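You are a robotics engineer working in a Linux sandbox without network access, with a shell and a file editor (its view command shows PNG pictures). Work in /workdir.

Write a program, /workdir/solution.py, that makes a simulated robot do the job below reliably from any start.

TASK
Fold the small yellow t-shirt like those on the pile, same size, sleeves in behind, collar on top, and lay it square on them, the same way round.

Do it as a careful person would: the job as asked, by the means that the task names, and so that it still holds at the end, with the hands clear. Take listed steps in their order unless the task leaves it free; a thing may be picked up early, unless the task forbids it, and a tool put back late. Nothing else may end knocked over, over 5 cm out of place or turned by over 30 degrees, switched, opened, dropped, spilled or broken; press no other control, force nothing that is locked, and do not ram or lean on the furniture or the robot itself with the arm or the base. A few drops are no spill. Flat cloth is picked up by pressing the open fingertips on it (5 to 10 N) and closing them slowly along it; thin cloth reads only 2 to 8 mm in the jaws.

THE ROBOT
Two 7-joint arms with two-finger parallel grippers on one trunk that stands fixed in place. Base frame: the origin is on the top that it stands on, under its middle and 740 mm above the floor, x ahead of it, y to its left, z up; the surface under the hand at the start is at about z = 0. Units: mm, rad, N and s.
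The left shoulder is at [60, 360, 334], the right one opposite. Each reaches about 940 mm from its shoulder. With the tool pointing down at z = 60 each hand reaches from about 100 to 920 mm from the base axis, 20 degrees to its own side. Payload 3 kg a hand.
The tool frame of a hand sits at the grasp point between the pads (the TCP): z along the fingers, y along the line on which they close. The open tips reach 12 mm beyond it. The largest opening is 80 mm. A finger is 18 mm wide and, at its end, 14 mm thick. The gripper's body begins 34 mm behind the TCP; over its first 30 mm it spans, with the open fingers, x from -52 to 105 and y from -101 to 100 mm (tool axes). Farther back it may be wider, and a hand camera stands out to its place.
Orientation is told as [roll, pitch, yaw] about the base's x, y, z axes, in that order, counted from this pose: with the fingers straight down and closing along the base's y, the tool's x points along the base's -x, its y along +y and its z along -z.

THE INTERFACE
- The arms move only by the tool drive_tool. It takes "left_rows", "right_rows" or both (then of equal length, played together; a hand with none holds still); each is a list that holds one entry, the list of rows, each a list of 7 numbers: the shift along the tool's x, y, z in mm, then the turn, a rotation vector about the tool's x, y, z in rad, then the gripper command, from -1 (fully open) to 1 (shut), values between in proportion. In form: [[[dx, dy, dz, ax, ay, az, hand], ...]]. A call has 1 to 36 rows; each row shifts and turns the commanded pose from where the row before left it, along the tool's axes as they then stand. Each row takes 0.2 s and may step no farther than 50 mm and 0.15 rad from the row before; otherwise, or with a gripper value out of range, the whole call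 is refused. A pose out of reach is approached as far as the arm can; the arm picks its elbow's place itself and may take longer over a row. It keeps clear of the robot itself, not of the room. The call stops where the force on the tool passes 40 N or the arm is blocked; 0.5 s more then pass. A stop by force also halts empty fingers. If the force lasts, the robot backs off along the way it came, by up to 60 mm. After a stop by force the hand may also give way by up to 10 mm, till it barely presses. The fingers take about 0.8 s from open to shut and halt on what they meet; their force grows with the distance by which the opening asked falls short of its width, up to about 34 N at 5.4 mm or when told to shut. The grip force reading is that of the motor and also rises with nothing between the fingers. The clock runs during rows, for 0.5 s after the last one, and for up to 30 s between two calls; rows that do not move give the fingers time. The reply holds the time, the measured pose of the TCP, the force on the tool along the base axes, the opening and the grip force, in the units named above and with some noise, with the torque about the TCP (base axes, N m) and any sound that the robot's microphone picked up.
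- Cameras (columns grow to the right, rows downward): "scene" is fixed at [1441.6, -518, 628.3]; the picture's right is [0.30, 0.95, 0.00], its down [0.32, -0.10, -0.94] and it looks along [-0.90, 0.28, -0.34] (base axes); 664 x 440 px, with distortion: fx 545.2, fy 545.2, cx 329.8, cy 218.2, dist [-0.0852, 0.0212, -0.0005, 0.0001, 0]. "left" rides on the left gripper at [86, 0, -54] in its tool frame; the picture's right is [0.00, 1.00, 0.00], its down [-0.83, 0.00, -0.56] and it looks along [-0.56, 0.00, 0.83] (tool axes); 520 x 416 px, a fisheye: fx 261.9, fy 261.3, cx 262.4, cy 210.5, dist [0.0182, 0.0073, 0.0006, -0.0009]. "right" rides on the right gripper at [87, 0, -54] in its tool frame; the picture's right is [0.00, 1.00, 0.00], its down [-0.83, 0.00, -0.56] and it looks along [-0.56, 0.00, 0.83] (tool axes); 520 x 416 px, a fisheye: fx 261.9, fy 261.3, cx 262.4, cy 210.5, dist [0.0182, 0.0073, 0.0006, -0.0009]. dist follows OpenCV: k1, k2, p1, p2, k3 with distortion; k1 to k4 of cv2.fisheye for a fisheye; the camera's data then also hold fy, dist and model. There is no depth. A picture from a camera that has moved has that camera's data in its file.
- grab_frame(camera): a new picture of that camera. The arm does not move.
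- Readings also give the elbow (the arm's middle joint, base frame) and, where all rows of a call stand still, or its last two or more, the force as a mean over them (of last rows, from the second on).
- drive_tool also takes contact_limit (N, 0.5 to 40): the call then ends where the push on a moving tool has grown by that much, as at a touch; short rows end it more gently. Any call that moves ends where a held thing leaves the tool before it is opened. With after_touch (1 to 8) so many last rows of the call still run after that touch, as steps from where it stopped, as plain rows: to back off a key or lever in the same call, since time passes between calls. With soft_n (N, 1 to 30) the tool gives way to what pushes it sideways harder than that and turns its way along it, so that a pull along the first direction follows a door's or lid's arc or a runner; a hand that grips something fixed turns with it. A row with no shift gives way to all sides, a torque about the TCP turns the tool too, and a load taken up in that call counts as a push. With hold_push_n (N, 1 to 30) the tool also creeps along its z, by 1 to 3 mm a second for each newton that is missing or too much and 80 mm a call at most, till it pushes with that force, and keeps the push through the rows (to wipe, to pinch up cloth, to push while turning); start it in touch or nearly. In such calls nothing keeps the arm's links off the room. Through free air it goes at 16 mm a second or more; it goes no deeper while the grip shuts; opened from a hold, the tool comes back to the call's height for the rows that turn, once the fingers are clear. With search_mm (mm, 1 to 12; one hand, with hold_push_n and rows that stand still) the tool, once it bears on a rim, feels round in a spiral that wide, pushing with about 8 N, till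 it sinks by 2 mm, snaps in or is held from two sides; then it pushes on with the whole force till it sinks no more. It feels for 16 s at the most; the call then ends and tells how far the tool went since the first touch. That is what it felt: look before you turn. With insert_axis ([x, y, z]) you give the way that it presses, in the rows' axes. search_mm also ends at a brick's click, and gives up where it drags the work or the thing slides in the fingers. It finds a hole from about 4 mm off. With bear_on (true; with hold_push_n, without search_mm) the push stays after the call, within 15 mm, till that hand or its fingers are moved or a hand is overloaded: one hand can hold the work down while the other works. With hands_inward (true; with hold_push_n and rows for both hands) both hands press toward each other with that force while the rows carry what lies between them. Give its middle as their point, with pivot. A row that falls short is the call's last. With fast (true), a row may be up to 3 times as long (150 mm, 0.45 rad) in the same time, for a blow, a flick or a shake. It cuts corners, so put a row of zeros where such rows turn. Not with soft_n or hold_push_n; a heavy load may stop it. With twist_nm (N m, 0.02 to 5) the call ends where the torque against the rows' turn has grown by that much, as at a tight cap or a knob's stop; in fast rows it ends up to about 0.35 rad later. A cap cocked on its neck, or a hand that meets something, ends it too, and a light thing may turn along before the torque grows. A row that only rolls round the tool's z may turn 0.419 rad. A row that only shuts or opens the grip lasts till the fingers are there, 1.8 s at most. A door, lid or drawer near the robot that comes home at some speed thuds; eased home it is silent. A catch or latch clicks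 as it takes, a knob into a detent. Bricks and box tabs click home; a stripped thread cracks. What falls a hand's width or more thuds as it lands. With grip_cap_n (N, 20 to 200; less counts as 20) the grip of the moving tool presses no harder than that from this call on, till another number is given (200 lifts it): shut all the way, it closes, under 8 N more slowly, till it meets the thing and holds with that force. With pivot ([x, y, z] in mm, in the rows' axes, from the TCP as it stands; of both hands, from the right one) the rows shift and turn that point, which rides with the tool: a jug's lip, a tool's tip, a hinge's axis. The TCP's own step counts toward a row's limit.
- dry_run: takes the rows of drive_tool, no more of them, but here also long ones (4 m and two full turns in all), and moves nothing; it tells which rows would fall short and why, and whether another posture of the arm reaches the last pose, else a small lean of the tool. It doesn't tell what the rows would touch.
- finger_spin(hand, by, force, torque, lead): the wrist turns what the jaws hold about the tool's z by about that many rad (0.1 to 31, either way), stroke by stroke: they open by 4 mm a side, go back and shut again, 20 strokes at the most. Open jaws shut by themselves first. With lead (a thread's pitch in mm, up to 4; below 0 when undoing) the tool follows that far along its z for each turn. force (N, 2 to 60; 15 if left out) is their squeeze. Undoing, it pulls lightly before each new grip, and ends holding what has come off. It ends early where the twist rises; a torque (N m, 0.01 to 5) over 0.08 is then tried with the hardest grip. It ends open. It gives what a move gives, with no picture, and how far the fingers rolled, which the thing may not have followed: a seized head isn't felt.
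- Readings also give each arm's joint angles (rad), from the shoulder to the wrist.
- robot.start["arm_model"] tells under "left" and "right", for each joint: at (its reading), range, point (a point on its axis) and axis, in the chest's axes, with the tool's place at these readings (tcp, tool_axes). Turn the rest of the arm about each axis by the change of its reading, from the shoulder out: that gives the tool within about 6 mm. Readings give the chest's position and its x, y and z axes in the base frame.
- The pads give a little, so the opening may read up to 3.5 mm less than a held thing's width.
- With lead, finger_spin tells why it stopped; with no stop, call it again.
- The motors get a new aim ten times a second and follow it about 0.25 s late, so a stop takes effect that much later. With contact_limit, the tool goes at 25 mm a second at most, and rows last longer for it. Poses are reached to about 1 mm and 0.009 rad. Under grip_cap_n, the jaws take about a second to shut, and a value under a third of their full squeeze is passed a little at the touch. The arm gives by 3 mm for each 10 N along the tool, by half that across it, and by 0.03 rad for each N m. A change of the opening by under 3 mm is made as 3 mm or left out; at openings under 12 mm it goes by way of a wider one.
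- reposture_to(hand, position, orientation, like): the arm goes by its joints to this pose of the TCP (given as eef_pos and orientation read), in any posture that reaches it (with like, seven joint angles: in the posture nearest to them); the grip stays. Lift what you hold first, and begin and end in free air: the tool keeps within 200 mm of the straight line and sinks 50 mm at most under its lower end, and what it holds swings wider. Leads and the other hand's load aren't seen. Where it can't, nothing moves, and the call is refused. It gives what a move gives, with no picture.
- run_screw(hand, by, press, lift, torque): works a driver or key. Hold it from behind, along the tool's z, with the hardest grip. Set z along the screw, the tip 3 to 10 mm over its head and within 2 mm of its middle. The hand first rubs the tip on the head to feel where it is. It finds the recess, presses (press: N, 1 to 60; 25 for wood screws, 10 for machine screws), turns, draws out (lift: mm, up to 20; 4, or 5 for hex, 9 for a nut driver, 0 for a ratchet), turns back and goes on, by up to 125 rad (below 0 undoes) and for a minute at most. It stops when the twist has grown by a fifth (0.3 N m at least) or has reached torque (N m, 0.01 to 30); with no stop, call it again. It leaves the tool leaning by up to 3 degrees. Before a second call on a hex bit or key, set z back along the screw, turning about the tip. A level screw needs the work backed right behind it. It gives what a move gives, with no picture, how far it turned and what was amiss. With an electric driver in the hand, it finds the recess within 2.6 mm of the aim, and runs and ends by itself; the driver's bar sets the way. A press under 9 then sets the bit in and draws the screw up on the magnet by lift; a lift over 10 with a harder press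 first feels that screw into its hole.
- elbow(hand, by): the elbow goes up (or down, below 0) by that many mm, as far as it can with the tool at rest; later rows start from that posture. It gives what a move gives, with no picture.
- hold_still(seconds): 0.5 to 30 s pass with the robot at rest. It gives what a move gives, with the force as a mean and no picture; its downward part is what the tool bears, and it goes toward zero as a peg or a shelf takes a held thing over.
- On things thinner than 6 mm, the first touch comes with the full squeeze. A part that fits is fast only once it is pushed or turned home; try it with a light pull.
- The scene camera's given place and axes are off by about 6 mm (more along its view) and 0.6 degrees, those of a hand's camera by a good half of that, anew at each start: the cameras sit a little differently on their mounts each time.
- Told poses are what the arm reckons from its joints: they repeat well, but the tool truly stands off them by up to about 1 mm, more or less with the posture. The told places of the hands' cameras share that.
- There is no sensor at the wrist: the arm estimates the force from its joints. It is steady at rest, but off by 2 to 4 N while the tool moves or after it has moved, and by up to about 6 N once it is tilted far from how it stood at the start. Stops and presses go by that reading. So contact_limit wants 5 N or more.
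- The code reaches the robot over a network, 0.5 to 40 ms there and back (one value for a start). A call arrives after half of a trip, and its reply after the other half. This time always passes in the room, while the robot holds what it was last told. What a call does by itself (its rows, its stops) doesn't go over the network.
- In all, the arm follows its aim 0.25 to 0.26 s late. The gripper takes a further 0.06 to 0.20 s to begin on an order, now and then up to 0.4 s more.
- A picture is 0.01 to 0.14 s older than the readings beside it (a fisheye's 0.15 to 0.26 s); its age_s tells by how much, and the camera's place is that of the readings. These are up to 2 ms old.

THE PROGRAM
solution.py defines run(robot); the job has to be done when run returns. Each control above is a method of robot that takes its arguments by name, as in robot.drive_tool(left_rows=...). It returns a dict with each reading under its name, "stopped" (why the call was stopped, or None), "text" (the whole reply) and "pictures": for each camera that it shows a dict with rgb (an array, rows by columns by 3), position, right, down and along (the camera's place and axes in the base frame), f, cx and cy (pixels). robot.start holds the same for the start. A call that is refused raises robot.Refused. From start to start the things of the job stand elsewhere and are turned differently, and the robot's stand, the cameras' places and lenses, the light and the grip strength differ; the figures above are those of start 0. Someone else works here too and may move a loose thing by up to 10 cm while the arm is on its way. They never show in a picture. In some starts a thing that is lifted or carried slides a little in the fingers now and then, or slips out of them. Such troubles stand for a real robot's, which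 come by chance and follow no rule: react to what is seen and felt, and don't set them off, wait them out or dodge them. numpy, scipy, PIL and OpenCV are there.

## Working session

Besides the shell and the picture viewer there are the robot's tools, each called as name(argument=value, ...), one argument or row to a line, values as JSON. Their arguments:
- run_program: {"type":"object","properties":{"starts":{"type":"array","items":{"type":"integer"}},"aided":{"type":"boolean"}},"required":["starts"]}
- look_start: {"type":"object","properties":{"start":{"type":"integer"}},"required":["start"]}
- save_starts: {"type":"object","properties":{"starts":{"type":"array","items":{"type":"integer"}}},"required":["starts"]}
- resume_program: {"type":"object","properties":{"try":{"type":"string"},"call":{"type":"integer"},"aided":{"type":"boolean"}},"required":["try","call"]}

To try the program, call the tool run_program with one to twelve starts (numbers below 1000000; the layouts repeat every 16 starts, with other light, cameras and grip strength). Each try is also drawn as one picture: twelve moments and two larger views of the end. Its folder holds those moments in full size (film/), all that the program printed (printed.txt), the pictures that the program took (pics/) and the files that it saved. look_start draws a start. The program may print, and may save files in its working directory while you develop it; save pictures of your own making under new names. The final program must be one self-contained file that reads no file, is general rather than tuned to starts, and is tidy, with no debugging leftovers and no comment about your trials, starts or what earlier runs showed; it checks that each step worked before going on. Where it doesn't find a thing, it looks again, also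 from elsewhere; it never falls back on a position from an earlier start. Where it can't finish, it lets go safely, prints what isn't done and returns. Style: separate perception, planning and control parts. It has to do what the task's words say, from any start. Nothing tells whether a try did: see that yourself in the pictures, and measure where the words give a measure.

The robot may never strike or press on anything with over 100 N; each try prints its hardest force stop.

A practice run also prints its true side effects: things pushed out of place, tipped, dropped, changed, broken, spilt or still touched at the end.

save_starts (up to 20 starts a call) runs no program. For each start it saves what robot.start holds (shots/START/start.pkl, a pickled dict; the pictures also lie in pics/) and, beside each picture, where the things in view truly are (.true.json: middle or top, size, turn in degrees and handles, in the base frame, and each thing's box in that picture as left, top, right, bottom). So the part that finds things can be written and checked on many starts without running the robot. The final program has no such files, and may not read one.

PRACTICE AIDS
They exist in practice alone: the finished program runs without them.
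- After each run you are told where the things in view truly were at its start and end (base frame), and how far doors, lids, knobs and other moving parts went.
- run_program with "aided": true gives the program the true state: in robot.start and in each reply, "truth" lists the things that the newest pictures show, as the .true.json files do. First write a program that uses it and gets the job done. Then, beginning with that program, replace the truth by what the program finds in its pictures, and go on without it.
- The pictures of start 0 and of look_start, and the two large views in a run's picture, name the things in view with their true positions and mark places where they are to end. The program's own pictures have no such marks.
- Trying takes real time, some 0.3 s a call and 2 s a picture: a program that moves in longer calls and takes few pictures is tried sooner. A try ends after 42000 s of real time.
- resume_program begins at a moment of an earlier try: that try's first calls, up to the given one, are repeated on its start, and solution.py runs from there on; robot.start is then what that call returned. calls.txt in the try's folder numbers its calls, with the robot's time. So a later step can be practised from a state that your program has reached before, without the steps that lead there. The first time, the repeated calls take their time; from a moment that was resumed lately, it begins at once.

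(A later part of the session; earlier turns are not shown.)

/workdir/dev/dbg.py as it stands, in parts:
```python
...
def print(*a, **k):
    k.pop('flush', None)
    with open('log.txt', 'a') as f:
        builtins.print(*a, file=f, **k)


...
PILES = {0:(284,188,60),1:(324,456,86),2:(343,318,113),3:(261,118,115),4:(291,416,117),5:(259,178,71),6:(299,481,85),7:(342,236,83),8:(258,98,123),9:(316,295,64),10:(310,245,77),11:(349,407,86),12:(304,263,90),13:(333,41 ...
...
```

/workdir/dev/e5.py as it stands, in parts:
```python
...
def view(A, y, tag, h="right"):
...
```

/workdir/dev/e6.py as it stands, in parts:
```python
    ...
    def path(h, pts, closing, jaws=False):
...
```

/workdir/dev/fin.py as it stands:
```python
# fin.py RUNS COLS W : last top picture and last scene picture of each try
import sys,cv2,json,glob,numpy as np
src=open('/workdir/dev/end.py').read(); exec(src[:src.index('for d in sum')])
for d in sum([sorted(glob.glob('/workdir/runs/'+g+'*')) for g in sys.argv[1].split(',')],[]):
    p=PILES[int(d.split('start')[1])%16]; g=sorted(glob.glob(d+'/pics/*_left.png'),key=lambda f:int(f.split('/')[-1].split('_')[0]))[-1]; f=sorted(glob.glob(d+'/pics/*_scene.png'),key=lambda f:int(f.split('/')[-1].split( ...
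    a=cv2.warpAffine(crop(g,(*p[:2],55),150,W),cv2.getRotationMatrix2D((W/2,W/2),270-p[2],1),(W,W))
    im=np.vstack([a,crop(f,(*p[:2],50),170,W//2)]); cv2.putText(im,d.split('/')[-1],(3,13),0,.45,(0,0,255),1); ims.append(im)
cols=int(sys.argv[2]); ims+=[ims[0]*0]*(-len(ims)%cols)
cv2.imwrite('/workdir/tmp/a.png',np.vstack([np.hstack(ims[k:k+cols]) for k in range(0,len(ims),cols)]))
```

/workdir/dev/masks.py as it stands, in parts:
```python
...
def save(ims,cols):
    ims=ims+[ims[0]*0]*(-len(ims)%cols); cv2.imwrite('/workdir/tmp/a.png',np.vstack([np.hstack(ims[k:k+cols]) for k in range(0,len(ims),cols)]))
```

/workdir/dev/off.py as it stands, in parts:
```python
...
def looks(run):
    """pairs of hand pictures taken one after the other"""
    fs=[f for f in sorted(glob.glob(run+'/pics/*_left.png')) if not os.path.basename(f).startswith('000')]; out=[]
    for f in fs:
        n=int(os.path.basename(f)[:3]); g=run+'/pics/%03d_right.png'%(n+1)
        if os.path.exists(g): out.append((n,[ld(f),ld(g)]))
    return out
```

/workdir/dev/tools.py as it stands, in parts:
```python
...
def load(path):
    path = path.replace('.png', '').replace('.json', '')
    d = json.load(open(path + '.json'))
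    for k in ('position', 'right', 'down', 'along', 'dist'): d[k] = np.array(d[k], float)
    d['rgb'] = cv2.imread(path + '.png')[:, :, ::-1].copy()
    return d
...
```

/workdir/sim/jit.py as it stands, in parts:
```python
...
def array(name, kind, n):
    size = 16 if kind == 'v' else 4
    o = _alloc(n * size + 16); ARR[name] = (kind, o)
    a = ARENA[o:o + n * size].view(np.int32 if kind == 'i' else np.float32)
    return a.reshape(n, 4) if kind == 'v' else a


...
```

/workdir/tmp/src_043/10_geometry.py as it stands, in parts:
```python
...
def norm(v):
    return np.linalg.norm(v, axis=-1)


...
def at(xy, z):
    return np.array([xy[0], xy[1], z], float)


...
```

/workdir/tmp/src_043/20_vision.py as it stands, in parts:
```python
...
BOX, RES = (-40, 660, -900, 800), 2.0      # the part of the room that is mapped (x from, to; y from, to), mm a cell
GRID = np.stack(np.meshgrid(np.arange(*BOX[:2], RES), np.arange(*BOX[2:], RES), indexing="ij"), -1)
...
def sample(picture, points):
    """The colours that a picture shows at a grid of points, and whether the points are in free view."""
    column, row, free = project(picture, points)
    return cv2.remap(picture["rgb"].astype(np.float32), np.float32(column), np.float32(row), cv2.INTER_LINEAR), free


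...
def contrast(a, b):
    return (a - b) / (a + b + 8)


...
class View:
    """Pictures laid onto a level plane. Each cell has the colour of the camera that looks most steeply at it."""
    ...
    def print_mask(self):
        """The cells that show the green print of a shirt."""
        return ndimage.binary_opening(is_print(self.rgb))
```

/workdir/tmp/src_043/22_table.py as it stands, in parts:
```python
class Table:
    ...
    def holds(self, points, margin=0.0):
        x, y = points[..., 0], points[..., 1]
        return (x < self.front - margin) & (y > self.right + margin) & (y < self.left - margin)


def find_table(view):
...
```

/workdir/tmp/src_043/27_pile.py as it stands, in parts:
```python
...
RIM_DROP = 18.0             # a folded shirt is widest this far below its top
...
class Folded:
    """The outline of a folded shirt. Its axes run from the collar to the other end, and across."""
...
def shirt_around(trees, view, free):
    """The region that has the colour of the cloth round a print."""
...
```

run_program(
  starts=[111,127,143,102,118,99,115,104,120,107,100,98],
  aided=true,
)

```text
start 111: the program ran to its end; ended at 24 s after 19 calls; force stops 0; side effects: none; picture: runs/044_start111/film.png
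truly, at the start (base frame, mm): small yellow t-shirt middle [296.0, 238.0, 22.0], its own corners (two of the hem, then the upper outer ends) [[352.0, 239.0, 3.0], [290.0, 234.0, 2.0], [291.0, 308.0, 1.0], [291.0, 115.0, 2.0]], the middle of its top edge [240.0, 224.0, 2.0], 22% lying open; folded white t-shirt middle [237.0, 542.0, 31.0], turned 98.0 degrees; folded red t-shirt middle [224.0, 543.0, 10.0], turned 95.0 degrees
truly, at the end (base frame, mm): small yellow t-shirt middle [296.0, 238.0, 22.0], its own corners (two of the hem, then the upper outer ends) [[352.0, 239.0, 3.0], [290.0, 234.0, 2.0], [291.0, 308.0, 1.0], [291.0, 115.0, 2.0]], the middle of its top edge [240.0, 224.0, 2.0], 22% lying open
Not done: the shirt does not lie folded on the pile. real 21

start 127: the program ran to its end; ended at 359 s after 161 calls; force stops 0; side effects: none; picture: runs/044_start127/film.png
truly, at the start (base frame, mm): small yellow t-shirt middle [297.0, 238.0, 22.0], its own corners (two of the hem, then the upper outer ends) [[352.0, 239.0, 3.0], [291.0, 234.0, 2.0], [291.0, 308.0, 1.0], [291.0, 115.0, 2.0]], the middle of its top edge [241.0, 224.0, 2.0], 22% lying open; folded white t-shirt middle [238.0, 542.0, 31.0], turned 98.0 degrees; folded red t-shirt middle [224.0, 543.0, 10.0], turned 95.0 degrees
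truly, at the end (base frame, mm): small yellow t-shirt middle [241.0, 536.0, 54.0], its own corners (two of the hem, then the upper outer ends) [[171.0, 478.0, 53.0], [162.0, 550.0, 47.0], [189.0, 495.0, 57.0], [197.0, 527.0, 51.0]], the middle of its top edge [137.0, 521.0, 43.0], 28% lying open; folded white t-shirt middle [238.0, 542.0, 31.0], turned 98.0 degrees; folded red t-shirt middle [224.0, 543.0, 10.0], turned 95.0 degrees
The shirt lies folded on the pile. real 2715

start 143: the program ran to its end; ended at 395 s after 183 calls; force stops 2, the hardest at 56 N; side effects: none; picture: runs/044_start143/film.png
truly, at the start (base frame, mm): small yellow t-shirt middle [296.0, 238.0, 22.0], its own corners (two of the hem, then the upper outer ends) [[352.0, 239.0, 3.0], [290.0, 234.0, 2.0], [291.0, 308.0, 1.0], [291.0, 115.0, 2.0]], the middle of its top edge [240.0, 224.0, 2.0], 22% lying open; folded white t-shirt middle [237.0, 542.0, 31.0], turned 98.0 degrees; folded red t-shirt middle [224.0, 543.0, 10.0], turned 95.0 degrees
truly, at the end (base frame, mm): small yellow t-shirt middle [243.0, 539.0, 56.0], its own corners (two of the hem, then the upper outer ends) [[190.0, 502.0, 45.0], [165.0, 568.0, 44.0], [166.0, 491.0, 54.0], [189.0, 544.0, 46.0]], the middle of its top edge [127.0, 519.0, 46.0], 27% lying open; folded white t-shirt middle [238.0, 542.0, 31.0], turned 98.0 degrees; folded red t-shirt middle [224.0, 543.0, 10.0], turned 95.0 degrees
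The shirt lies folded on the pile. real 3035

start 102: the program ran to its end; ended at 1584 s after 822 calls; force stops 0; side effects: none; picture: runs/044_start102/film.png
truly, at the start (base frame, mm): small yellow t-shirt middle [280.0, 208.0, 22.0], its own corners (two of the hem, then the upper outer ends) [[330.0, 232.0, 3.0], [276.0, 202.0, 2.0], [247.0, 270.0, 1.0], [326.0, 94.0, 2.0]], the middle of its top edge [235.0, 172.0, 2.0], 22% lying open; folded white t-shirt middle [299.0, 480.0, 31.0], turned 85.0 degrees; folded red t-shirt middle [290.0, 494.0, 10.0], turned 82.0 degrees
truly, at the end (base frame, mm): small yellow t-shirt middle [307.0, 466.0, 55.0], its own corners (two of the hem, then the upper outer ends) [[251.0, 458.0, 43.0], [248.0, 466.0, 51.0], [224.0, 452.0, 44.0], [248.0, 488.0, 61.0]], the middle of its top edge [188.0, 452.0, 43.0], 27% lying open; folded white t-shirt middle [300.0, 481.0, 31.0], turned 85.0 degrees; folded red t-shirt middle [290.0, 494.0, 10.0], turned 82.0 degrees
Not done: the shirt is on the pile, but its size is off, the collar is off the middle. real 8824

start 118: the program ran to its end; ended at 847 s after 372 calls; force stops 0; side effects: none; picture: runs/044_start118/film.png
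truly, at the start (base frame, mm): small yellow t-shirt middle [280.0, 208.0, 22.0], its own corners (two of the hem, then the upper outer ends) [[330.0, 232.0, 3.0], [276.0, 202.0, 2.0], [247.0, 270.0, 1.0], [326.0, 94.0, 2.0]], the middle of its top edge [235.0, 172.0, 2.0], 22% lying open; folded white t-shirt middle [299.0, 480.0, 31.0], turned 85.0 degrees; folded red t-shirt middle [290.0, 494.0, 10.0], turned 82.0 degrees
truly, at the end (base frame, mm): small yellow t-shirt middle [312.0, 476.0, 53.0], its own corners (two of the hem, then the upper outer ends) [[217.0, 457.0, 51.0], [229.0, 497.0, 50.0], [262.0, 470.0, 50.0], [265.0, 518.0, 63.0]], the middle of its top edge [212.0, 480.0, 44.0], 27% lying open; folded white t-shirt middle [299.0, 481.0, 31.0], turned 85.0 degrees; folded red t-shirt middle [290.0, 494.0, 10.0], turned 82.0 degrees
The shirt lies folded on the pile. real 5915

start 99: the program ran to its end; ended at 511 s after 230 calls; force stops 0; side effects: none; picture: runs/044_start99/film.png
truly, at the start (base frame, mm): small yellow t-shirt middle [318.0, -200.0, 22.0], its own corners (two of the hem, then the upper outer ends) [[361.0, -164.0, 3.0], [315.0, -206.0, 2.0], [271.0, -148.0, 1.0], [389.0, -300.0, 2.0]], the middle of its top edge [282.0, -245.0, 2.0], 22% lying open; folded white t-shirt middle [261.0, 118.0, 31.0], turned 115.0 degrees; folded red t-shirt middle [249.0, 122.0, 10.0], turned 113.0 degrees
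truly, at the end (base frame, mm): small yellow t-shirt middle [262.0, 134.0, 54.0], its own corners (two of the hem, then the upper outer ends) [[203.0, 64.0, 49.0], [186.0, 158.0, 48.0], [213.0, 89.0, 53.0], [201.0, 139.0, 58.0]], the middle of its top edge [162.0, 79.0, 43.0], 29% lying open; folded white t-shirt middle [261.0, 118.0, 31.0], turned 115.0 degrees; folded red t-shirt middle [249.0, 122.0, 10.0], turned 113.0 degrees
The shirt lies folded on the pile. real 3824

start 115: the program ran to its end; ended at 647 s after 300 calls; force stops 1, the hardest at 48 N; side effects: none; picture: runs/044_start115/film.png
truly, at the start (base frame, mm): small yellow t-shirt middle [318.0, -200.0, 22.0], its own corners (two of the hem, then the upper outer ends) [[361.0, -164.0, 3.0], [315.0, -206.0, 2.0], [271.0, -148.0, 1.0], [389.0, -300.0, 2.0]], the middle of its top edge [282.0, -245.0, 2.0], 22% lying open
truly, at the end (base frame, mm): small yellow t-shirt middle [283.0, 132.0, 53.0], its own corners (two of the hem, then the upper outer ends) [[226.0, 93.0, 59.0], [155.0, 149.0, 51.0], [284.0, 69.0, 66.0], [251.0, 104.0, 59.0]], the middle of its top edge [186.0, 74.0, 43.0], 27% lying open; folded white t-shirt middle [261.0, 118.0, 31.0], turned 115.0 degrees; folded red t-shirt middle [249.0, 122.0, 10.0], turned 113.0 degrees
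The shirt lies folded on the pile. real 4502

start 104: the program ran to its end; ended at 1423 s after 649 calls; force stops 0; side effects: none; picture: runs/044_start104/film.png
truly, at the start (base frame, mm): small yellow t-shirt middle [351.0, -195.0, 22.0], its own corners (two of the hem, then the upper outer ends) [[405.0, -182.0, 3.0], [346.0, -200.0, 2.0], [331.0, -128.0, 1.0], [372.0, -316.0, 2.0]], the middle of its top edge [299.0, -220.0, 2.0], 22% lying open; folded white t-shirt middle [258.0, 98.0, 31.0], turned 123.0 degrees; folded red t-shirt middle [246.0, 103.0, 10.0], turned 121.0 degrees
truly, at the end (base frame, mm): small yellow t-shirt middle [264.0, 101.0, 53.0], its own corners (two of the hem, then the upper outer ends) [[201.0, 38.0, 48.0], [142.0, 94.0, 50.0], [210.0, 84.0, 51.0], [199.0, 115.0, 59.0]], the middle of its top edge [163.0, 58.0, 43.0], 27% lying open; folded white t-shirt middle [258.0, 98.0, 31.0], turned 123.0 degrees; folded red t-shirt middle [246.0, 103.0, 10.0], turned 121.0 degrees
The shirt lies folded on the pile. real 8963

start 120: the program ran to its end; ended at 612 s after 278 calls; force stops 1, the hardest at 49 N; side effects: none; picture: runs/044_start120/film.png
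truly, at the start (base frame, mm): small yellow t-shirt middle [351.0, -195.0, 22.0], its own corners (two of the hem, then the upper outer ends) [[405.0, -182.0, 3.0], [346.0, -200.0, 2.0], [331.0, -128.0, 1.0], [372.0, -316.0, 2.0]], the middle of its top edge [300.0, -220.0, 2.0], 22% lying open; folded white t-shirt middle [258.0, 98.0, 31.0], turned 123.0 degrees
truly, at the end (base frame, mm): small yellow t-shirt middle [262.0, 96.0, 53.0], its own corners (two of the hem, then the upper outer ends) [[209.0, -3.0, 46.0], [165.0, 69.0, 53.0], [215.0, 30.0, 54.0], [204.0, 119.0, 56.0]], the middle of its top edge [172.0, 38.0, 45.0], 28% lying open; folded white t-shirt middle [258.0, 99.0, 31.0], turned 123.0 degrees; folded red t-shirt middle [246.0, 103.0, 10.0], turned 121.0 degrees
The shirt lies folded on the pile. real 4599

start 107: the program ran to its end; ended at 1074 s after 583 calls; force stops 1, the hardest at 54 N; side effects: none; picture: runs/044_start107/film.png
truly, at the start (base frame, mm): small yellow t-shirt middle [302.0, 200.0, 22.0], its own corners (two of the hem, then the upper outer ends) [[342.0, 238.0, 3.0], [300.0, 193.0, 2.0], [251.0, 248.0, 1.0], [381.0, 105.0, 2.0]], the middle of its top edge [270.0, 152.0, 2.0], 22% lying open; folded white t-shirt middle [349.0, 407.0, 31.0], turned 86.0 degrees; folded red t-shirt middle [339.0, 420.0, 10.0], turned 83.0 degrees
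truly, at the end (base frame, mm): small yellow t-shirt middle [363.0, 391.0, 54.0], its own corners (two of the hem, then the upper outer ends) [[268.0, 365.0, 46.0], [264.0, 459.0, 47.0], [328.0, 385.0, 54.0], [329.0, 461.0, 61.0]], the middle of its top edge [254.0, 409.0, 43.0], 28% lying open; folded white t-shirt middle [349.0, 407.0, 31.0], turned 86.0 degrees; folded red t-shirt middle [339.0, 420.0, 10.0], turned 83.0 degrees
The shirt lies folded on the pile. real 6690

start 100: the program ran to its end; ended at 1046 s after 463 calls; force stops 0; side effects: none; picture: runs/044_start100/film.png
truly, at the start (base frame, mm): small yellow t-shirt middle [319.0, 73.0, 22.0], its own corners (two of the hem, then the upper outer ends) [[369.0, 98.0, 3.0], [315.0, 67.0, 2.0], [284.0, 134.0, 1.0], [367.0, -40.0, 2.0]], the middle of its top edge [274.0, 37.0, 2.0], 22% lying open; folded white t-shirt middle [291.0, 416.0, 31.0], turned 117.0 degrees; folded red t-shirt middle [279.0, 422.0, 10.0], turned 115.0 degrees
truly, at the end (base frame, mm): small yellow t-shirt middle [298.0, 432.0, 55.0], its own corners (two of the hem, then the upper outer ends) [[232.0, 381.0, 49.0], [234.0, 409.0, 54.0], [270.0, 357.0, 57.0], [277.0, 426.0, 46.0]], the middle of its top edge [202.0, 377.0, 43.0], 26% lying open; folded white t-shirt middle [292.0, 416.0, 31.0], turned 117.0 degrees; folded red t-shirt middle [279.0, 422.0, 10.0], turned 115.0 degrees
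The shirt lies folded on the pile. real 6823

start 98: the program ran to its end; ended at 826 s after 374 calls; force stops 0; side effects: none; picture: runs/044_start98/film.png
truly, at the start (base frame, mm): small yellow t-shirt middle [268.0, 20.0, 22.0], its own corners (two of the hem, then the upper outer ends) [[315.0, 50.0, 3.0], [265.0, 14.0, 2.0], [227.0, 77.0, 1.0], [327.0, -88.0, 2.0]], the middle of its top edge [227.0, -21.0, 2.0], 22% lying open; folded white t-shirt middle [343.0, 318.0, 31.0], turned 113.0 degrees; folded red t-shirt middle [331.0, 321.0, 10.0], turned 111.0 degrees
truly, at the end (base frame, mm): small yellow t-shirt middle [352.0, 323.0, 54.0], its own corners (two of the hem, then the upper outer ends) [[284.0, 244.0, 43.0], [252.0, 309.0, 47.0], [292.0, 313.0, 59.0], [309.0, 358.0, 70.0]], the middle of its top edge [253.0, 291.0, 47.0], 27% lying open; folded white t-shirt middle [344.0, 318.0, 31.0], turned 113.0 degrees; folded red t-shirt middle [331.0, 321.0, 10.0], turned 111.0 degrees
The shirt lies folded on the pile. real 6125
```

```bash
cd /workdir; cat runs/044_start111/log.txt | cut -c1-200; ls runs/044_start111/pics; python3 dev/lg2.py 044; python3 dev/fin.py 044 6 260
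```

```text
Letting go because the pile was not found
   putdown pulls  #18 t=21.5 real=20 l: [399, 150, 440] F[1.6, 1.1, 1.5] w80.0 r: [410, -500, 440] F[-1.7, 1.1, -1.8] w80.0
   let go #18 t=21.5 real=20 l: [399, 150, 440] F[1.6, 1.1, 1.5] w80.0 r: [410, -500, 440] F[-1.7, 1.1, -1.8] w80.0
Not done: the shirt does not lie folded on the pile.
000_left.json
000_left.png
000_right.json
000_right.png
000_scene.json
000_scene.png
004_left.json
004_left.png
005_right.json
005_right.png
009_left.json
009_left.png
011_left.json
011_left.png
015_left.json
015_left.png
019_right.json
019_right.png
021_right.json
021_right.png
044:98 ttSttTSSZ(collar 0.73) Us3[34/53w171][24/32w175](collar 1.18) ttSSSZ(collar 1.13) tZ(sticks 0.33) Us4[40/51w186][26/37w190](creased 0.56) 
     438 179 [164 166 172 170 174] c -11 p [-36 -10] -> 213 x 175 [172 175 175 173 172 175] .928 b 1 c -26 turn -2.2 [-106 -90][108 90] N [-90, -17] top 74
     437 176 [166 168 172 166 168] c -5 p [-34 -9] -> 212 x 190 [188 186 189 185 183 185] .906 b 4 c 4 turn -3.2 [-106 -98][109 97] N [-93, 10] top 79
044:99 t<slip>ttTSttTStSZ(collar 0.80) Us15[48/43w190][34/32w190](edges 0.68) 
     430 178 [166 166 170 174 170] c -12 p [-42 3] -> 231 x 190 [185 190 191 188 185 178] .921 b 2 c -10 turn -2.0 [-121 -80][113 111] N [-106, 6] top 74
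044:100 tSSTSZ(print 1.40) tSSTSZ(print 1.09) tSTSZ(length 0.37) Us4[42/43w186][34/34w189](edges 1.04) ttSTSSSHSZ(print 0.73) Us4[50/48w171][28/37w174](creased 0.71) 
     444 174 [168 166 168 170 168] c -4 p [-39 -9] -> 219 x 189 [187 190 189 183 172 169] .899 b 2 c 1 turn -3.5 [-100 -72][122 118] N [-81, 28] top 76
     442 176 [162 160 162 166 166] c -4 p [-39 -16] -> 224 x 174 [174 175 170 166 168 166] .917 b 3 c -5 turn -0.7 [-109 -78][114 97] N [-97, 6] top 79
044:102 tttHSZ(collar 0.87) Us-3[46/49w181][28/36w184](size 1.04) ttSZ(tapers 0.50) Us-0[38/44w183][26/33w181](size 0.85) <no two corners of the shirt are><no two corners of the shirt are><no two corners of the shirt are><no two corners of the shirt are><no two corners of the shirt are><no two corners of the shirt are><no two corners of the shirt are><no two corners of the shirt are><no two corners of the shirt are><no two corners of the shirt are><no two corners of the shirt are><no two corners of the shirt are><no two corners of the shirt are><no two corners of the shirt are><no two corners of the shirt are><no two corners of the shirt are><no two corners of the shirt are><no two corners of the shirt are><no two corners of the shirt are><no two corners of the shirt are><no two corners of the shirt are><no two corners of the shirt are><no two corners of the shirt are><no two corners of the shirt are><no two corners of the shirt are><no two corners of the shirt are><no two corners of the shirt are><no two corners of the shirt are><no two corners of the shirt are><no two corners of the shirt are><no two corners of the shirt are><no two corners of the shirt are><no two corners of the shirt are><no two corners of the shirt are><no two corners of the shirt are>ttSTSSSSTSZ(width 1.13) tSSHSStSTSZ(tapers 0.92) Us-4[46/51w181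][38/40w178][34/39w178](collar 1.45) 
     432 182 [162 166 160 176 178] c -13 p [-34 -16] -> 213 x 184 [178 181 178 167 167 167] .893 b 5 c 4 turn -6.7 [-106 -97][111 90] N [-90, -4] top 78
     426 176 [164 166 166 170 176] c 1 p [-42 -10] -> 220 x 181 [176 180 180 174 166 166] .912 b 5 c 18 turn 2.0 [-110 -91][112 90] N [-91, -25] top 75
     426 177 [172 164 164 156 152] c -13 p [-29 1] -> 227 x 178 [175 176 177 179 171 163] .909 b 1 c -32 turn -4.7 [-114 -96][112 89] N [-108, -39] top 81
044:104 tttTStZ(collar 1.53) tT<slip>ttttTStSZ(print 1.16) tttSTStZ(collar 0.53) Us14[46/44w204][32/31w206](size 0.88) t<the arms cannot follow the way>ttHStSSZ(width 0.56) Us12[42/38w189][30/27w194](turned 0.79) 
     425 175 [162 164 168 168 166] c -8 p [-35 1] -> 234 x 206 [193 204 205 202 196 194] .895 b 3 c 16 turn -2.1 [-119 -94][119 112] N [-103, 21] top 73
     439 169 [154 152 154 156 154] c 1 p [-35 -9] -> 229 x 194 [194 192 188 182 172 170] .876 b 5 c 8 turn -6.4 [-116 -96][111 103] N [-101, 18] top 69
044:107 ttSttHSSSZ(sticks 0.70) Us-0[54/54w163][34/35w167](creased 1.70) ttSZ(sticks 0.56) Us-0[42/38w193][38/30w197][30/30w196](edges 0.84) tSSZ(width 0.65) Us-1[42/38w182][32/31w188](turned 0.58) 
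     433 171 [158 154 158 164 168] c 8 p [-35 -6] -> 223 x 167 [164 168 164 160 158 160] .934 b 4 c 26 turn 3.2 [-108 -88][116 83] N [-100, -2] top 77
     433 171 [160 158 162 164 166] c -7 p [-37 -0] -> 224 x 196 [197 191 185 177 170 163] .872 b 9 c -11 turn 0.0 [-102 -117][122 80] N [-89, -31] top 72
     437 181 [166 166 174 176 178] c -8 p [-37 -10] -> 225 x 188 [190 187 186 182 178 177] .928 b 3 c 1 turn -4.6 [-112 -107][118 90] N [-95, -5] top 73
044:111 <the pile was not found>

044:115 ttStSSZ(width 1.06) ttttTStSZ(tapers 0.67) Us15[36/41w176][30/32w181](edges 0.54) 
     434 181 [162 164 170 174 178] c 1 p [-36 -10] -> 224 x 181 [177 180 179 177 172 169] .911 b 3 c -2 turn 3.8 [-99 -91][124 92] N [-87, -8] top 74
044:118 ttTSHSZ(collar 1.67) tZ(print 1.11) tTSHSZ(print 0.78) Us-0[42/49w176][26/35w182](collar 0.86) tttSZ(collar 0.40) Us-5[30/40w190][14/29w195](edges 0.61) 
     421 166 [162 154 156 154 154] c 1 p [-31 -16] -> 224 x 182 [182 182 178 168 160 157] .877 b 6 c -19 turn -3.3 [-107 -79][117 105] N [-101, 10] top 77
     423 169 [164 162 162 164 162] c -6 p [-27 -7] -> 215 x 195 [195 195 191 185 177 171] .890 b 4 c -2 turn -0.5 [ -99 -106][116 89] N [-87, -9] top 71
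044:120 ttH<miss>tTStTStttHSSZ(collar 0.73) Us12[36/42w192][22/27w197](square 0.70) 
     439 165 [154 158 160 162 158] c -11 p [-33 -6] -> 226 x 197 [198 194 190 182 169 165] .860 b 7 c -8 turn -4.7 [-115 -99][107 98] N [-105, -3] top 69
044:127 t<miss>ttSSHSZ(width 0.94) Us8<a move fell short>[42/48w188][26/33w198](size 0.58) 
     450 182 [166 172 178 178 178] c -1 p [-42 -9] -> 222 x 198 [199 197 196 192 179 175] .898 b 4 c -1 turn 0.1 [-118 -102][104 97] N [-103, -7] top 75
044:143 t<miss>ttSZ(collar 2.13) tSSZ(tapers 0.75) Us2[44/49w175][32/38w180](square 0.57) 
     427 169 [150 158 166 164 168] c 1 p [-38 2] -> 227 x 180 [175 181 177 173 163 161] .886 b 4 c -11 turn -3.4 [-118 -92][106 89] N [-113, -7] top 80
```

View /workdir/tmp/a.png

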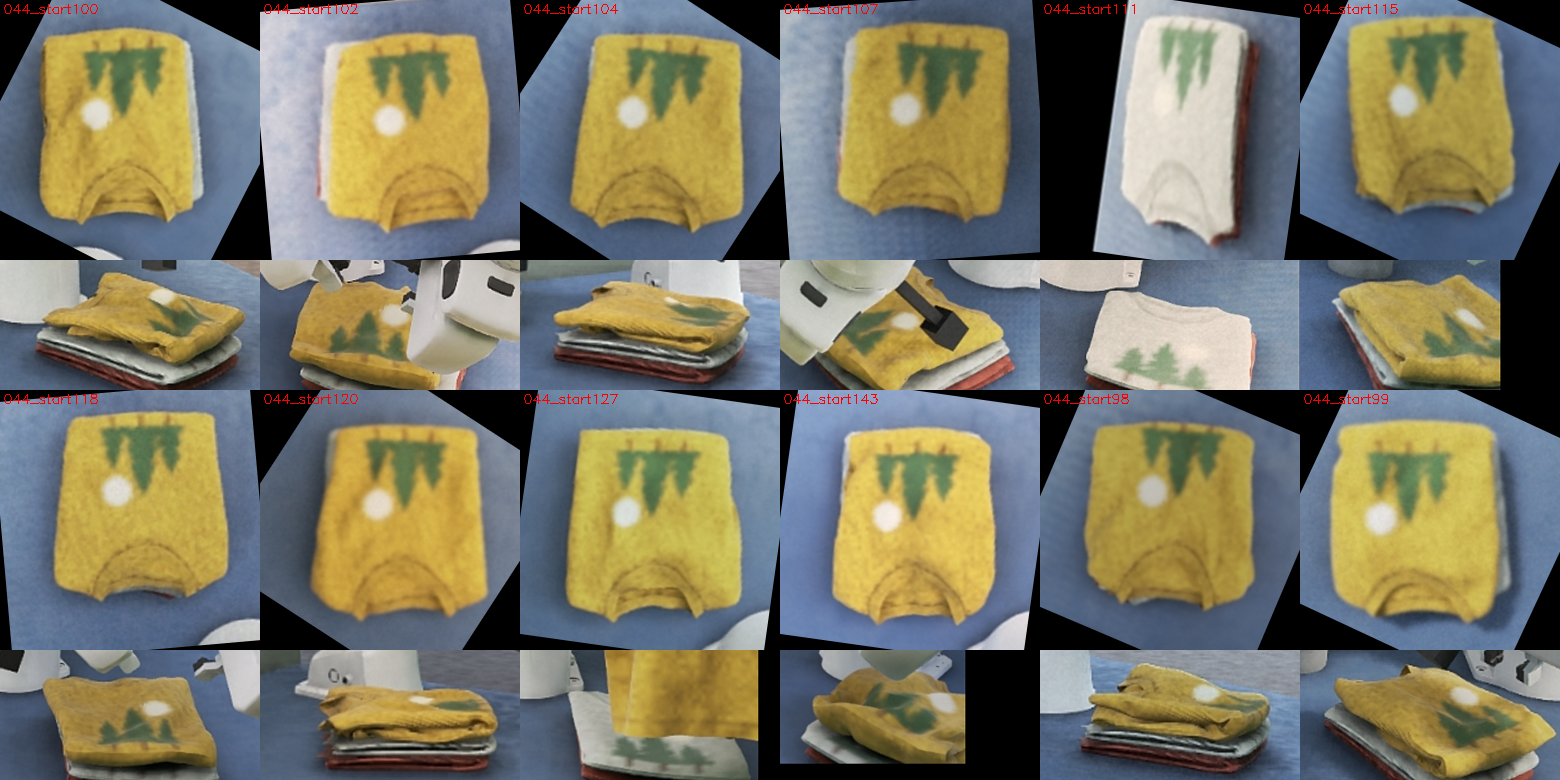

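```bash
cd /workdir && grep -h "   pile" runs/044_start*/log.txt | sort | uniq | cut -c1-100; grep -n -B3 -A12 -m1 "no two corners" runs/044_start102/log.txt | cut -c1-200; cat dev/off.py; python3 - <<'EOF'
from PIL import Image
ims=[Image.open('/workdir/runs/044_start111/pics/%s.png'%n) for n in ('004_left','009_left','011_left')]
o=Image.new('RGB',(1560,416))
for i,m in enumerate(ims): o.paste(m,(520*i,0))
o.save('/workdir/tmp/a.png')
EOF
```

```text
   pile [236. 540.] 8.3 224.0 185.0 42 true (238, 542, 98)
   pile [237. 539.] 8.3 224.0 185.0 42 true (238, 542, 98)
   pile [238. 542.] 8.6 224.0 184.0 42 true (238, 542, 98)
   pile [261.  90.] 34.2 224.0 185.0 42 true (258, 98, 123)
   pile [261.  90.] 34.3 225.0 184.0 42 true (258, 98, 123)
   pile [261.  90.] 34.3 225.0 185.0 42 true (258, 98, 123)
   pile [261. 122.] 26.6 227.0 188.0 42 true (261, 118, 115)
   pile [262.  94.] 34.0 224.0 185.0 42 true (258, 98, 123)
   pile [266. 120.] 27.2 221.0 184.0 42 true (261, 118, 115)
   pile [267. 119.] 27.1 222.0 183.0 42 true (261, 118, 115)
   pile [288. 428.] 28.6 224.0 184.0 42 true (291, 416, 117)
   pile [289. 425.] 28.6 223.0 184.0 42 true (291, 416, 117)
   pile [289. 426.] 28.6 223.0 184.0 42 true (291, 416, 117)
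   pile [289. 426.] 28.7 223.0 184.0 42 true (291, 416, 117)
   pile [296. 464.] -1.0 229.0 160.0 40 true (299, 481, 85)
   pile [296. 464.] -1.0 230.0 160.0 40 true (299, 481, 85)
   pile [296. 464.] -1.2 229.0 160.0 40 true (299, 481, 85)
   pile [297. 464.] -1.1 228.0 161.0 40 true (299, 481, 85)
   pile [306. 477.] -4.0 221.0 182.0 42 true (299, 481, 85)
   pile [306. 479.] -3.9 220.0 182.0 42 true (299, 481, 85)
   pile [307. 475.] -3.9 221.0 182.0 42 true (299, 481, 85)
   pile [307. 476.] -3.9 221.0 182.0 42 true (299, 481, 85)
   pile [345. 319.] 24.2 221.0 182.0 42 true (343, 318, 113)
   pile [345. 319.] 24.4 222.0 182.0 42 true (343, 318, 113)
   pile [345. 320.] 24.3 222.0 183.0 42 true (343, 318, 113)
   pile [354. 398.] -3.4 228.0 192.0 40 true (349, 407, 86)
130-   ~ plan 1.92 level l limit 22/29 [213. 441. 103.] [-0.7 -0.4  0.3  3.2  0.2  0.7 -1. ]
131-   ~ plan 4.99 level l gap 28/31 [213. 441. 108.] [-0.8 -0.   0.5  2.9 -0.2  1.2 -0.2]
132-   ~ plan 2.74 level r trunk 27/28 [213. 441.  85.] [1.3 1.3 0.  0.6 0.5 1.2 1. ]
133:Letting go because no two corners of the shirt are within reach
134-   putdown pulls  #309 t=600.5 real=4264 l: [340, 594, 430] F[-0.1, 0.8, -2.1] w44.2 r: [340, 334, 430] F[0.7, 0.9, -1.1] w44.2
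135-   let go #309 t=600.5 real=4264 l: [340, 594, 430] F[-0.1, 0.8, -2.1] w44.2 r: [340, 334, 430] F[0.7, 0.9, -1.1] w44.2
136-LOOK 15 #313 t=604.5 real=4269
137-   ~ plan 1.27 level l gap 12/13 [372. 525.  85.] [-0.3  0.2 -0.2  2.5  0.3  1.  -3. ]
138-   ~ plan 2.30 level l gap 32/35 [220. 416.  85.] [-0.7  0.3  0.5  2.7 -0.3  1.3  0. ]
139-   ~ plan 1.02 level l gap 24/31 [383. 409. 140.] [ 0.   0.1 -0.1  2.5 -0.1  1.3 -3.3]
140-   ~ plan 2.20 level l gap 24/27 [214. 442.  97.] [-0.8 -0.1  0.5  2.9 -0.2  1.  -0.3]
141-   ~ plan 1.05 level l gap 27/37 [383. 409. 150.] [ 0.   0.2 -0.1  2.4 -0.1  1.4 -3.4]
142-   ~ plan 1.57 level r trunk 25/26 [220. 416.  85.] [ 1.3  1.3 -0.   0.6  0.4  1.3  0.9]
143-   ~ plan 4.05 level l gap 31/32 [220. 416.  85.] [-0.8  0.1  0.5  2.9 -0.1  1.1  0. ]
144-   ~ plan 2.18 level r stretch 28/29 [214. 442.  85.] [1.3 1.4 0.1 0.4 0.4 1.3 1.1]
145-   ~ plan 4.11 level l gap 29/32 [214. 442.  85.] [-0.8  0.2  0.5  2.8 -0.3  1.2  0. ]
exec(open('/workdir/dev/tools.py').read()); ld=load; sh=sheet
for f in sorted(glob.glob('/workdir/src/[1-3]*.py')): exec(open(f).read())
def looks(run):
    """pairs of hand pictures taken one after the other"""
    fs=[f for f in sorted(glob.glob(run+'/pics/*_left.png')) if not os.path.basename(f).startswith('000')]; out=[]
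    for f in fs:
        n=int(os.path.basename(f)[:3]); g=run+'/pics/%03d_right.png'%(n+1)
        if os.path.exists(g): out.append((n,[ld(f),ld(g)]))
    return out
```

View /workdir/tmp/a.png

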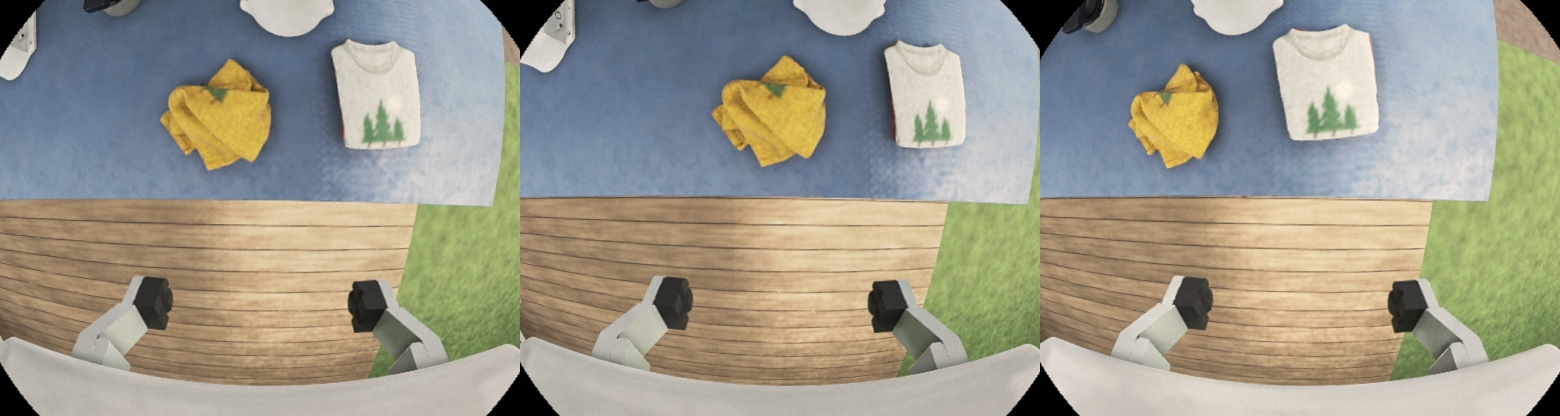

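```bash
cd /workdir && cat dev/tools.py | head -40; cat > tmp/p1.py <<'EOF'
exec(open('/workdir/dev/off.py').read())
exec([l for l in open('/workdir/dev/dbg.py') if l.startswith('PILES')][0])
ims=[]
for s in (111,102,107):
    d='/workdir/runs/044_start%d'%s; c=PILES[s%16]
    pics=looks(d)[0][1]; T=find_table(View(pics)); print(s,T.front,T.right,T.left)
    fs=[f for f in sorted(glob.glob(d+'/pics/*_left.png')) if abs(ld(f)['position'][1]-c[1])<60][:1]
    for p in [pics[0]]+[ld(f) for f in fs]:
        top=40; view, eye = View([p], top - RIM_DROP), p["position"]
        behind = eye[:2] + (GRID - eye[:2]) * eye[2] / (eye[2] - top)
        free = view.seen & T.holds(behind, 6) & (GRID[..., 0] > 40) & (contrast(view.rgb[..., 0], view.rgb[..., 2]) < 0.2)
        labels = ndimage.label(ndimage.binary_closing(view.print_mask() & free, iterations=3))[0]
        im=view.rgb.copy(); im[~free]*=.5
        for label in np.flatnonzero(np.bincount(labels.ravel()) * RES ** 2 > 1200)[1:]:
            shape, trees = shirt_around(labels == label, view, free), GRID[labels == label]
            pile = shape and Folded(shape, trees.mean(0) - shape.centre, trees, top)
            print('  ',eye.round(),len(trees)*4,pile and (pile.length,pile.width,pile.fill))
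            if shape: im[np.abs(shape.field)<1.5]=(255,0,0)
        j=int((c[1]+900)/2); ims.append(im[20:290,j-130:j+130])
Image.fromarray(np.uint8(np.hstack(ims))).save('/workdir/tmp/a.png')
EOF
python3 tmp/p1.py
```

```text
import json, glob, os, sys, pickle
exec(open('/workdir/dev/base.py').read()); exec(open('/workdir/dev/cam.py').read())
def load(path):
    path = path.replace('.png', '').replace('.json', '')
    d = json.load(open(path + '.json'))
    for k in ('position', 'right', 'down', 'along', 'dist'): d[k] = np.array(d[k], float)
    d['rgb'] = cv2.imread(path + '.png')[:, :, ::-1].copy()
    return d
def sheet(ims, cols, out='/workdir/tmp/a.png', labels=None, scale=1.0):
    ims = [cv2.resize(i, None, fx=scale, fy=scale, interpolation=cv2.INTER_AREA if scale < 1 else cv2.INTER_CUBIC) if scale != 1 else i for i in ims]
    H = max(i.shape[0] for i in ims); W = max(i.shape[1] for i in ims)
    rows = -(-len(ims) // cols)
    S = np.zeros((rows * H, cols * W, 3), np.uint8)
    for n, i in enumerate(ims):
        r, c = divmod(n, cols)
        if i.ndim == 2: i = np.dstack([i] * 3)
        S[r * H:r * H + i.shape[0], c * W:c * W + i.shape[1]] = i
        if labels: cv2.putText(S, str(labels[n]), (c * W + 4, r * H + 16), 0, 0.55, (255, 0, 0), 2)
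    cv2.imwrite(out, S[:, :, ::-1])
def grid(im, box, res, step=100):
    im = im.copy()
    for x in range(int(np.ceil(box[0] / step)) * step, box[1], step):
        r = int((x - box[0]) / res); im[r, ::3] = 255; cv2.putText(im, str(x), (2, r - 2), 0, 0.35, (255, 255, 255), 1)
    for y in range(int(np.ceil(box[2] / step)) * step, box[3], step):
        c = int((y - box[2]) / res); im[::3, c] = 255; cv2.putText(im, str(y), (c + 2, im.shape[0] - 4), 0, 0.35, (255, 255, 255), 1)
    return im
def lastrun(n=-1):
    return sorted(glob.glob('/workdir/runs/*'))[n]
111 464.0 -550.0 554.0
   [329. 538. 409.] 2072 None
102 462.0 -546.0 550.0
   [333. 314. 517.] 3784 (np.float64(324.5505017227172), np.float64(143.24018319522847), np.float64(0.6902326460716102))
   [280. 502. 329.] 4128 None
107 514.0 -588.0 600.0
   [334. 314. 517.] 4516 None
   [361. 405. 492.] 4600 NoneTraceback (most recent call last):
  File "/workdir/tmp/p1.py", line 20, in <module>
    Image.fromarray(np.uint8(np.hstack(ims))).save('/workdir/tmp/a.png')
    ^^^^^
NameError: name 'Image' is not defined. Did you mean: 'ndimage'?
```

View /workdir/tmp/a.png

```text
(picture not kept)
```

```bash
cd /workdir && cat > tmp/p2.py <<'EOF'
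# dataset of pictures of the bare pile
exec(open('/workdir/dev/off.py').read())
exec([l for l in open('/workdir/dev/dbg.py') if l.startswith('PILES')][0])
D=[]; seen=set()
for d in sorted(glob.glob('/workdir/runs/*_start*'),reverse=True):
    try: s=int(d.split('start')[1])
    except: continue
    if s in seen: continue
    c=np.array(PILES[s%16],float); got=[]
    for f in sorted(glob.glob(d+'/pics/*_left.json')):
        j=json.load(open(f)); e=np.array(j['position'])
        if os.path.basename(f).startswith('000') or e[2]<470 or abs(e[1]-c[1])>260 or j['along'][2]>-.9 or any(norm(e-g)<40 for g in got): continue
        p=ld(f); pts=np.array([[at(c[:2]+(u,v),42) for u in (-60,-30,0) for v in (-50,0,50)]]); col,fr=sample(p,pts)
        if not fr.all() or (contrast(col[...,0],col[...,2])>.2).any(): continue
        got.append(e); D.append((s,f)); seen.add(s)
print(len(D),len(seen),sorted(seen)); pickle.dump(D,open('/workdir/tmp/piles.pkl','wb'))
ims=[];lab=[]
for s,f in D:
    if s in (111,102,107):
        p=ld(f); v=View([p],24); j=int((PILES[s%16][1]+900)/2); i=int((PILES[s%16][0]+40)/2); ims.append(np.uint8(v.rgb[i-90:i+90,j-100:j+100])); lab.append('%d %+d'%(s,p['position'][1]-PILES[s%16][1]))
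sh(ims,7,labels=lab)
EOF
python3 tmp/p2.py
```

```text
218 73 [0, 1, 2, 3, 4, 5, 6, 7, 8, 9, 10, 11, 12, 13, 15, 16, 17, 18, 19, 20, 21, 22, 25, 27, 29, 31, 32, 33, 34, 35, 36, 38, 40, 44, 45, 46, 47, 48, 50, 51, 52, 53, 54, 55, 56, 57, 58, 59, 63, 65, 67, 69, 70, 72, 73, 75, 76, 77, 78, 79, 95, 98, 99, 100, 102, 104, 107, 111, 115, 118, 120, 127, 143]
```

View /workdir/tmp/a.png

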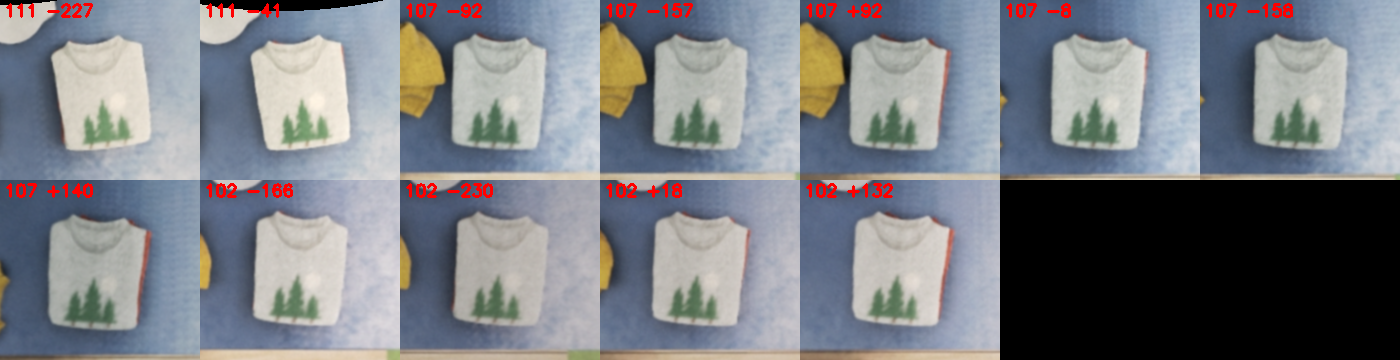

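```bash
cd /workdir && cat > tmp/p3.py <<'EOF'
exec(open('/workdir/dev/off.py').read())
seen={}; 
for d in sorted(glob.glob('/workdir/runs/*_start*'),reverse=True):
    s=int(d.split('start')[1])
    fs=[f for f in sorted(glob.glob(d+'/pics/00[1-9]_left.png'))]
    if s in seen or not fs: continue
    n=int(os.path.basename(fs[0])[:3]); g=d+'/pics/%03d_right.png'%(n+1)
    if not os.path.exists(g): continue
    P=[ld(fs[0]),ld(g)]
    if abs(P[0]['position'][1]-315)>10 or abs(P[1]['position'][1]+315)>10: continue
    v=View(P); T=find_table(v); t=contrast(v.rgb[...,2],v.rgb[...,0])
    seen[s]=(fs[0],g,'%d:%d,%d,%d'%(s,T.front,T.right,T.left),np.uint8(v.rgb))
for L in range(16): print(L,*[seen[s][2] for s in sorted(seen) if s%16==L])
pickle.dump({s:v[:2] for s,v in seen.items()},open('/workdir/tmp/surveys.pkl','wb'))
S=sorted(seen)[-24:]; sh([seen[s][3] for s in S],6,labels=S,scale=.3)
EOF
python3 tmp/p3.py
```

```text
0 0:508,-892,592 16:514,-900,600 32:510,-900,596 48:510,-900,594
1 1:516,-602,798 17:516,-596,798 33:512,-598,798 65:514,-604,798
2 2:512,-794,696 18:516,-806,692 34:512,-794,698 50:516,-790,692 98:510,-794,692
3 3:510,-900,494 19:510,-900,498 35:512,-900,496 51:508,-900,498 67:510,-900,496 99:512,-900,502 115:516,-900,498
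4 4:514,-696,780 20:516,-700,786 36:512,-696,794 52:518,-704,798 100:514,-704,798
5 5:514,-894,596 21:516,-900,598 53:516,-888,576 69:514,-896,598
6 6:470,-546,798 22:466,-546,798 38:466,-544,798 54:464,-552,798 70:462,-544,798 102:462,-546,550 118:464,-546,798
7 7:518,-808,690 55:518,-798,698
8 8:516,-900,498 40:514,-900,492 56:510,-900,500 72:514,-900,490 104:518,-900,488 120:516,-900,494
9 9:514,-798,692 25:514,-796,692 57:512,-804,676 73:510,-808,690
10 10:512,-794,694 58:520,-794,696
11 11:514,-600,798 27:510,-596,798 59:516,-594,798 75:514,-598,798 107:514,-588,600
12 12:516,-788,698 44:514,-792,694 76:514,-804,686
13 13:512,-698,798 29:514,-692,790 45:512,-696,792 77:516,-696,798
14 46:510,-802,708 78:516,-806,690
15 15:466,-554,798 31:466,-554,798 47:466,-550,798 63:466,-548,798 79:464,-550,798 95:470,-554,798 111:464,-550,554 127:462,-550,798 143:462,-546,798
```

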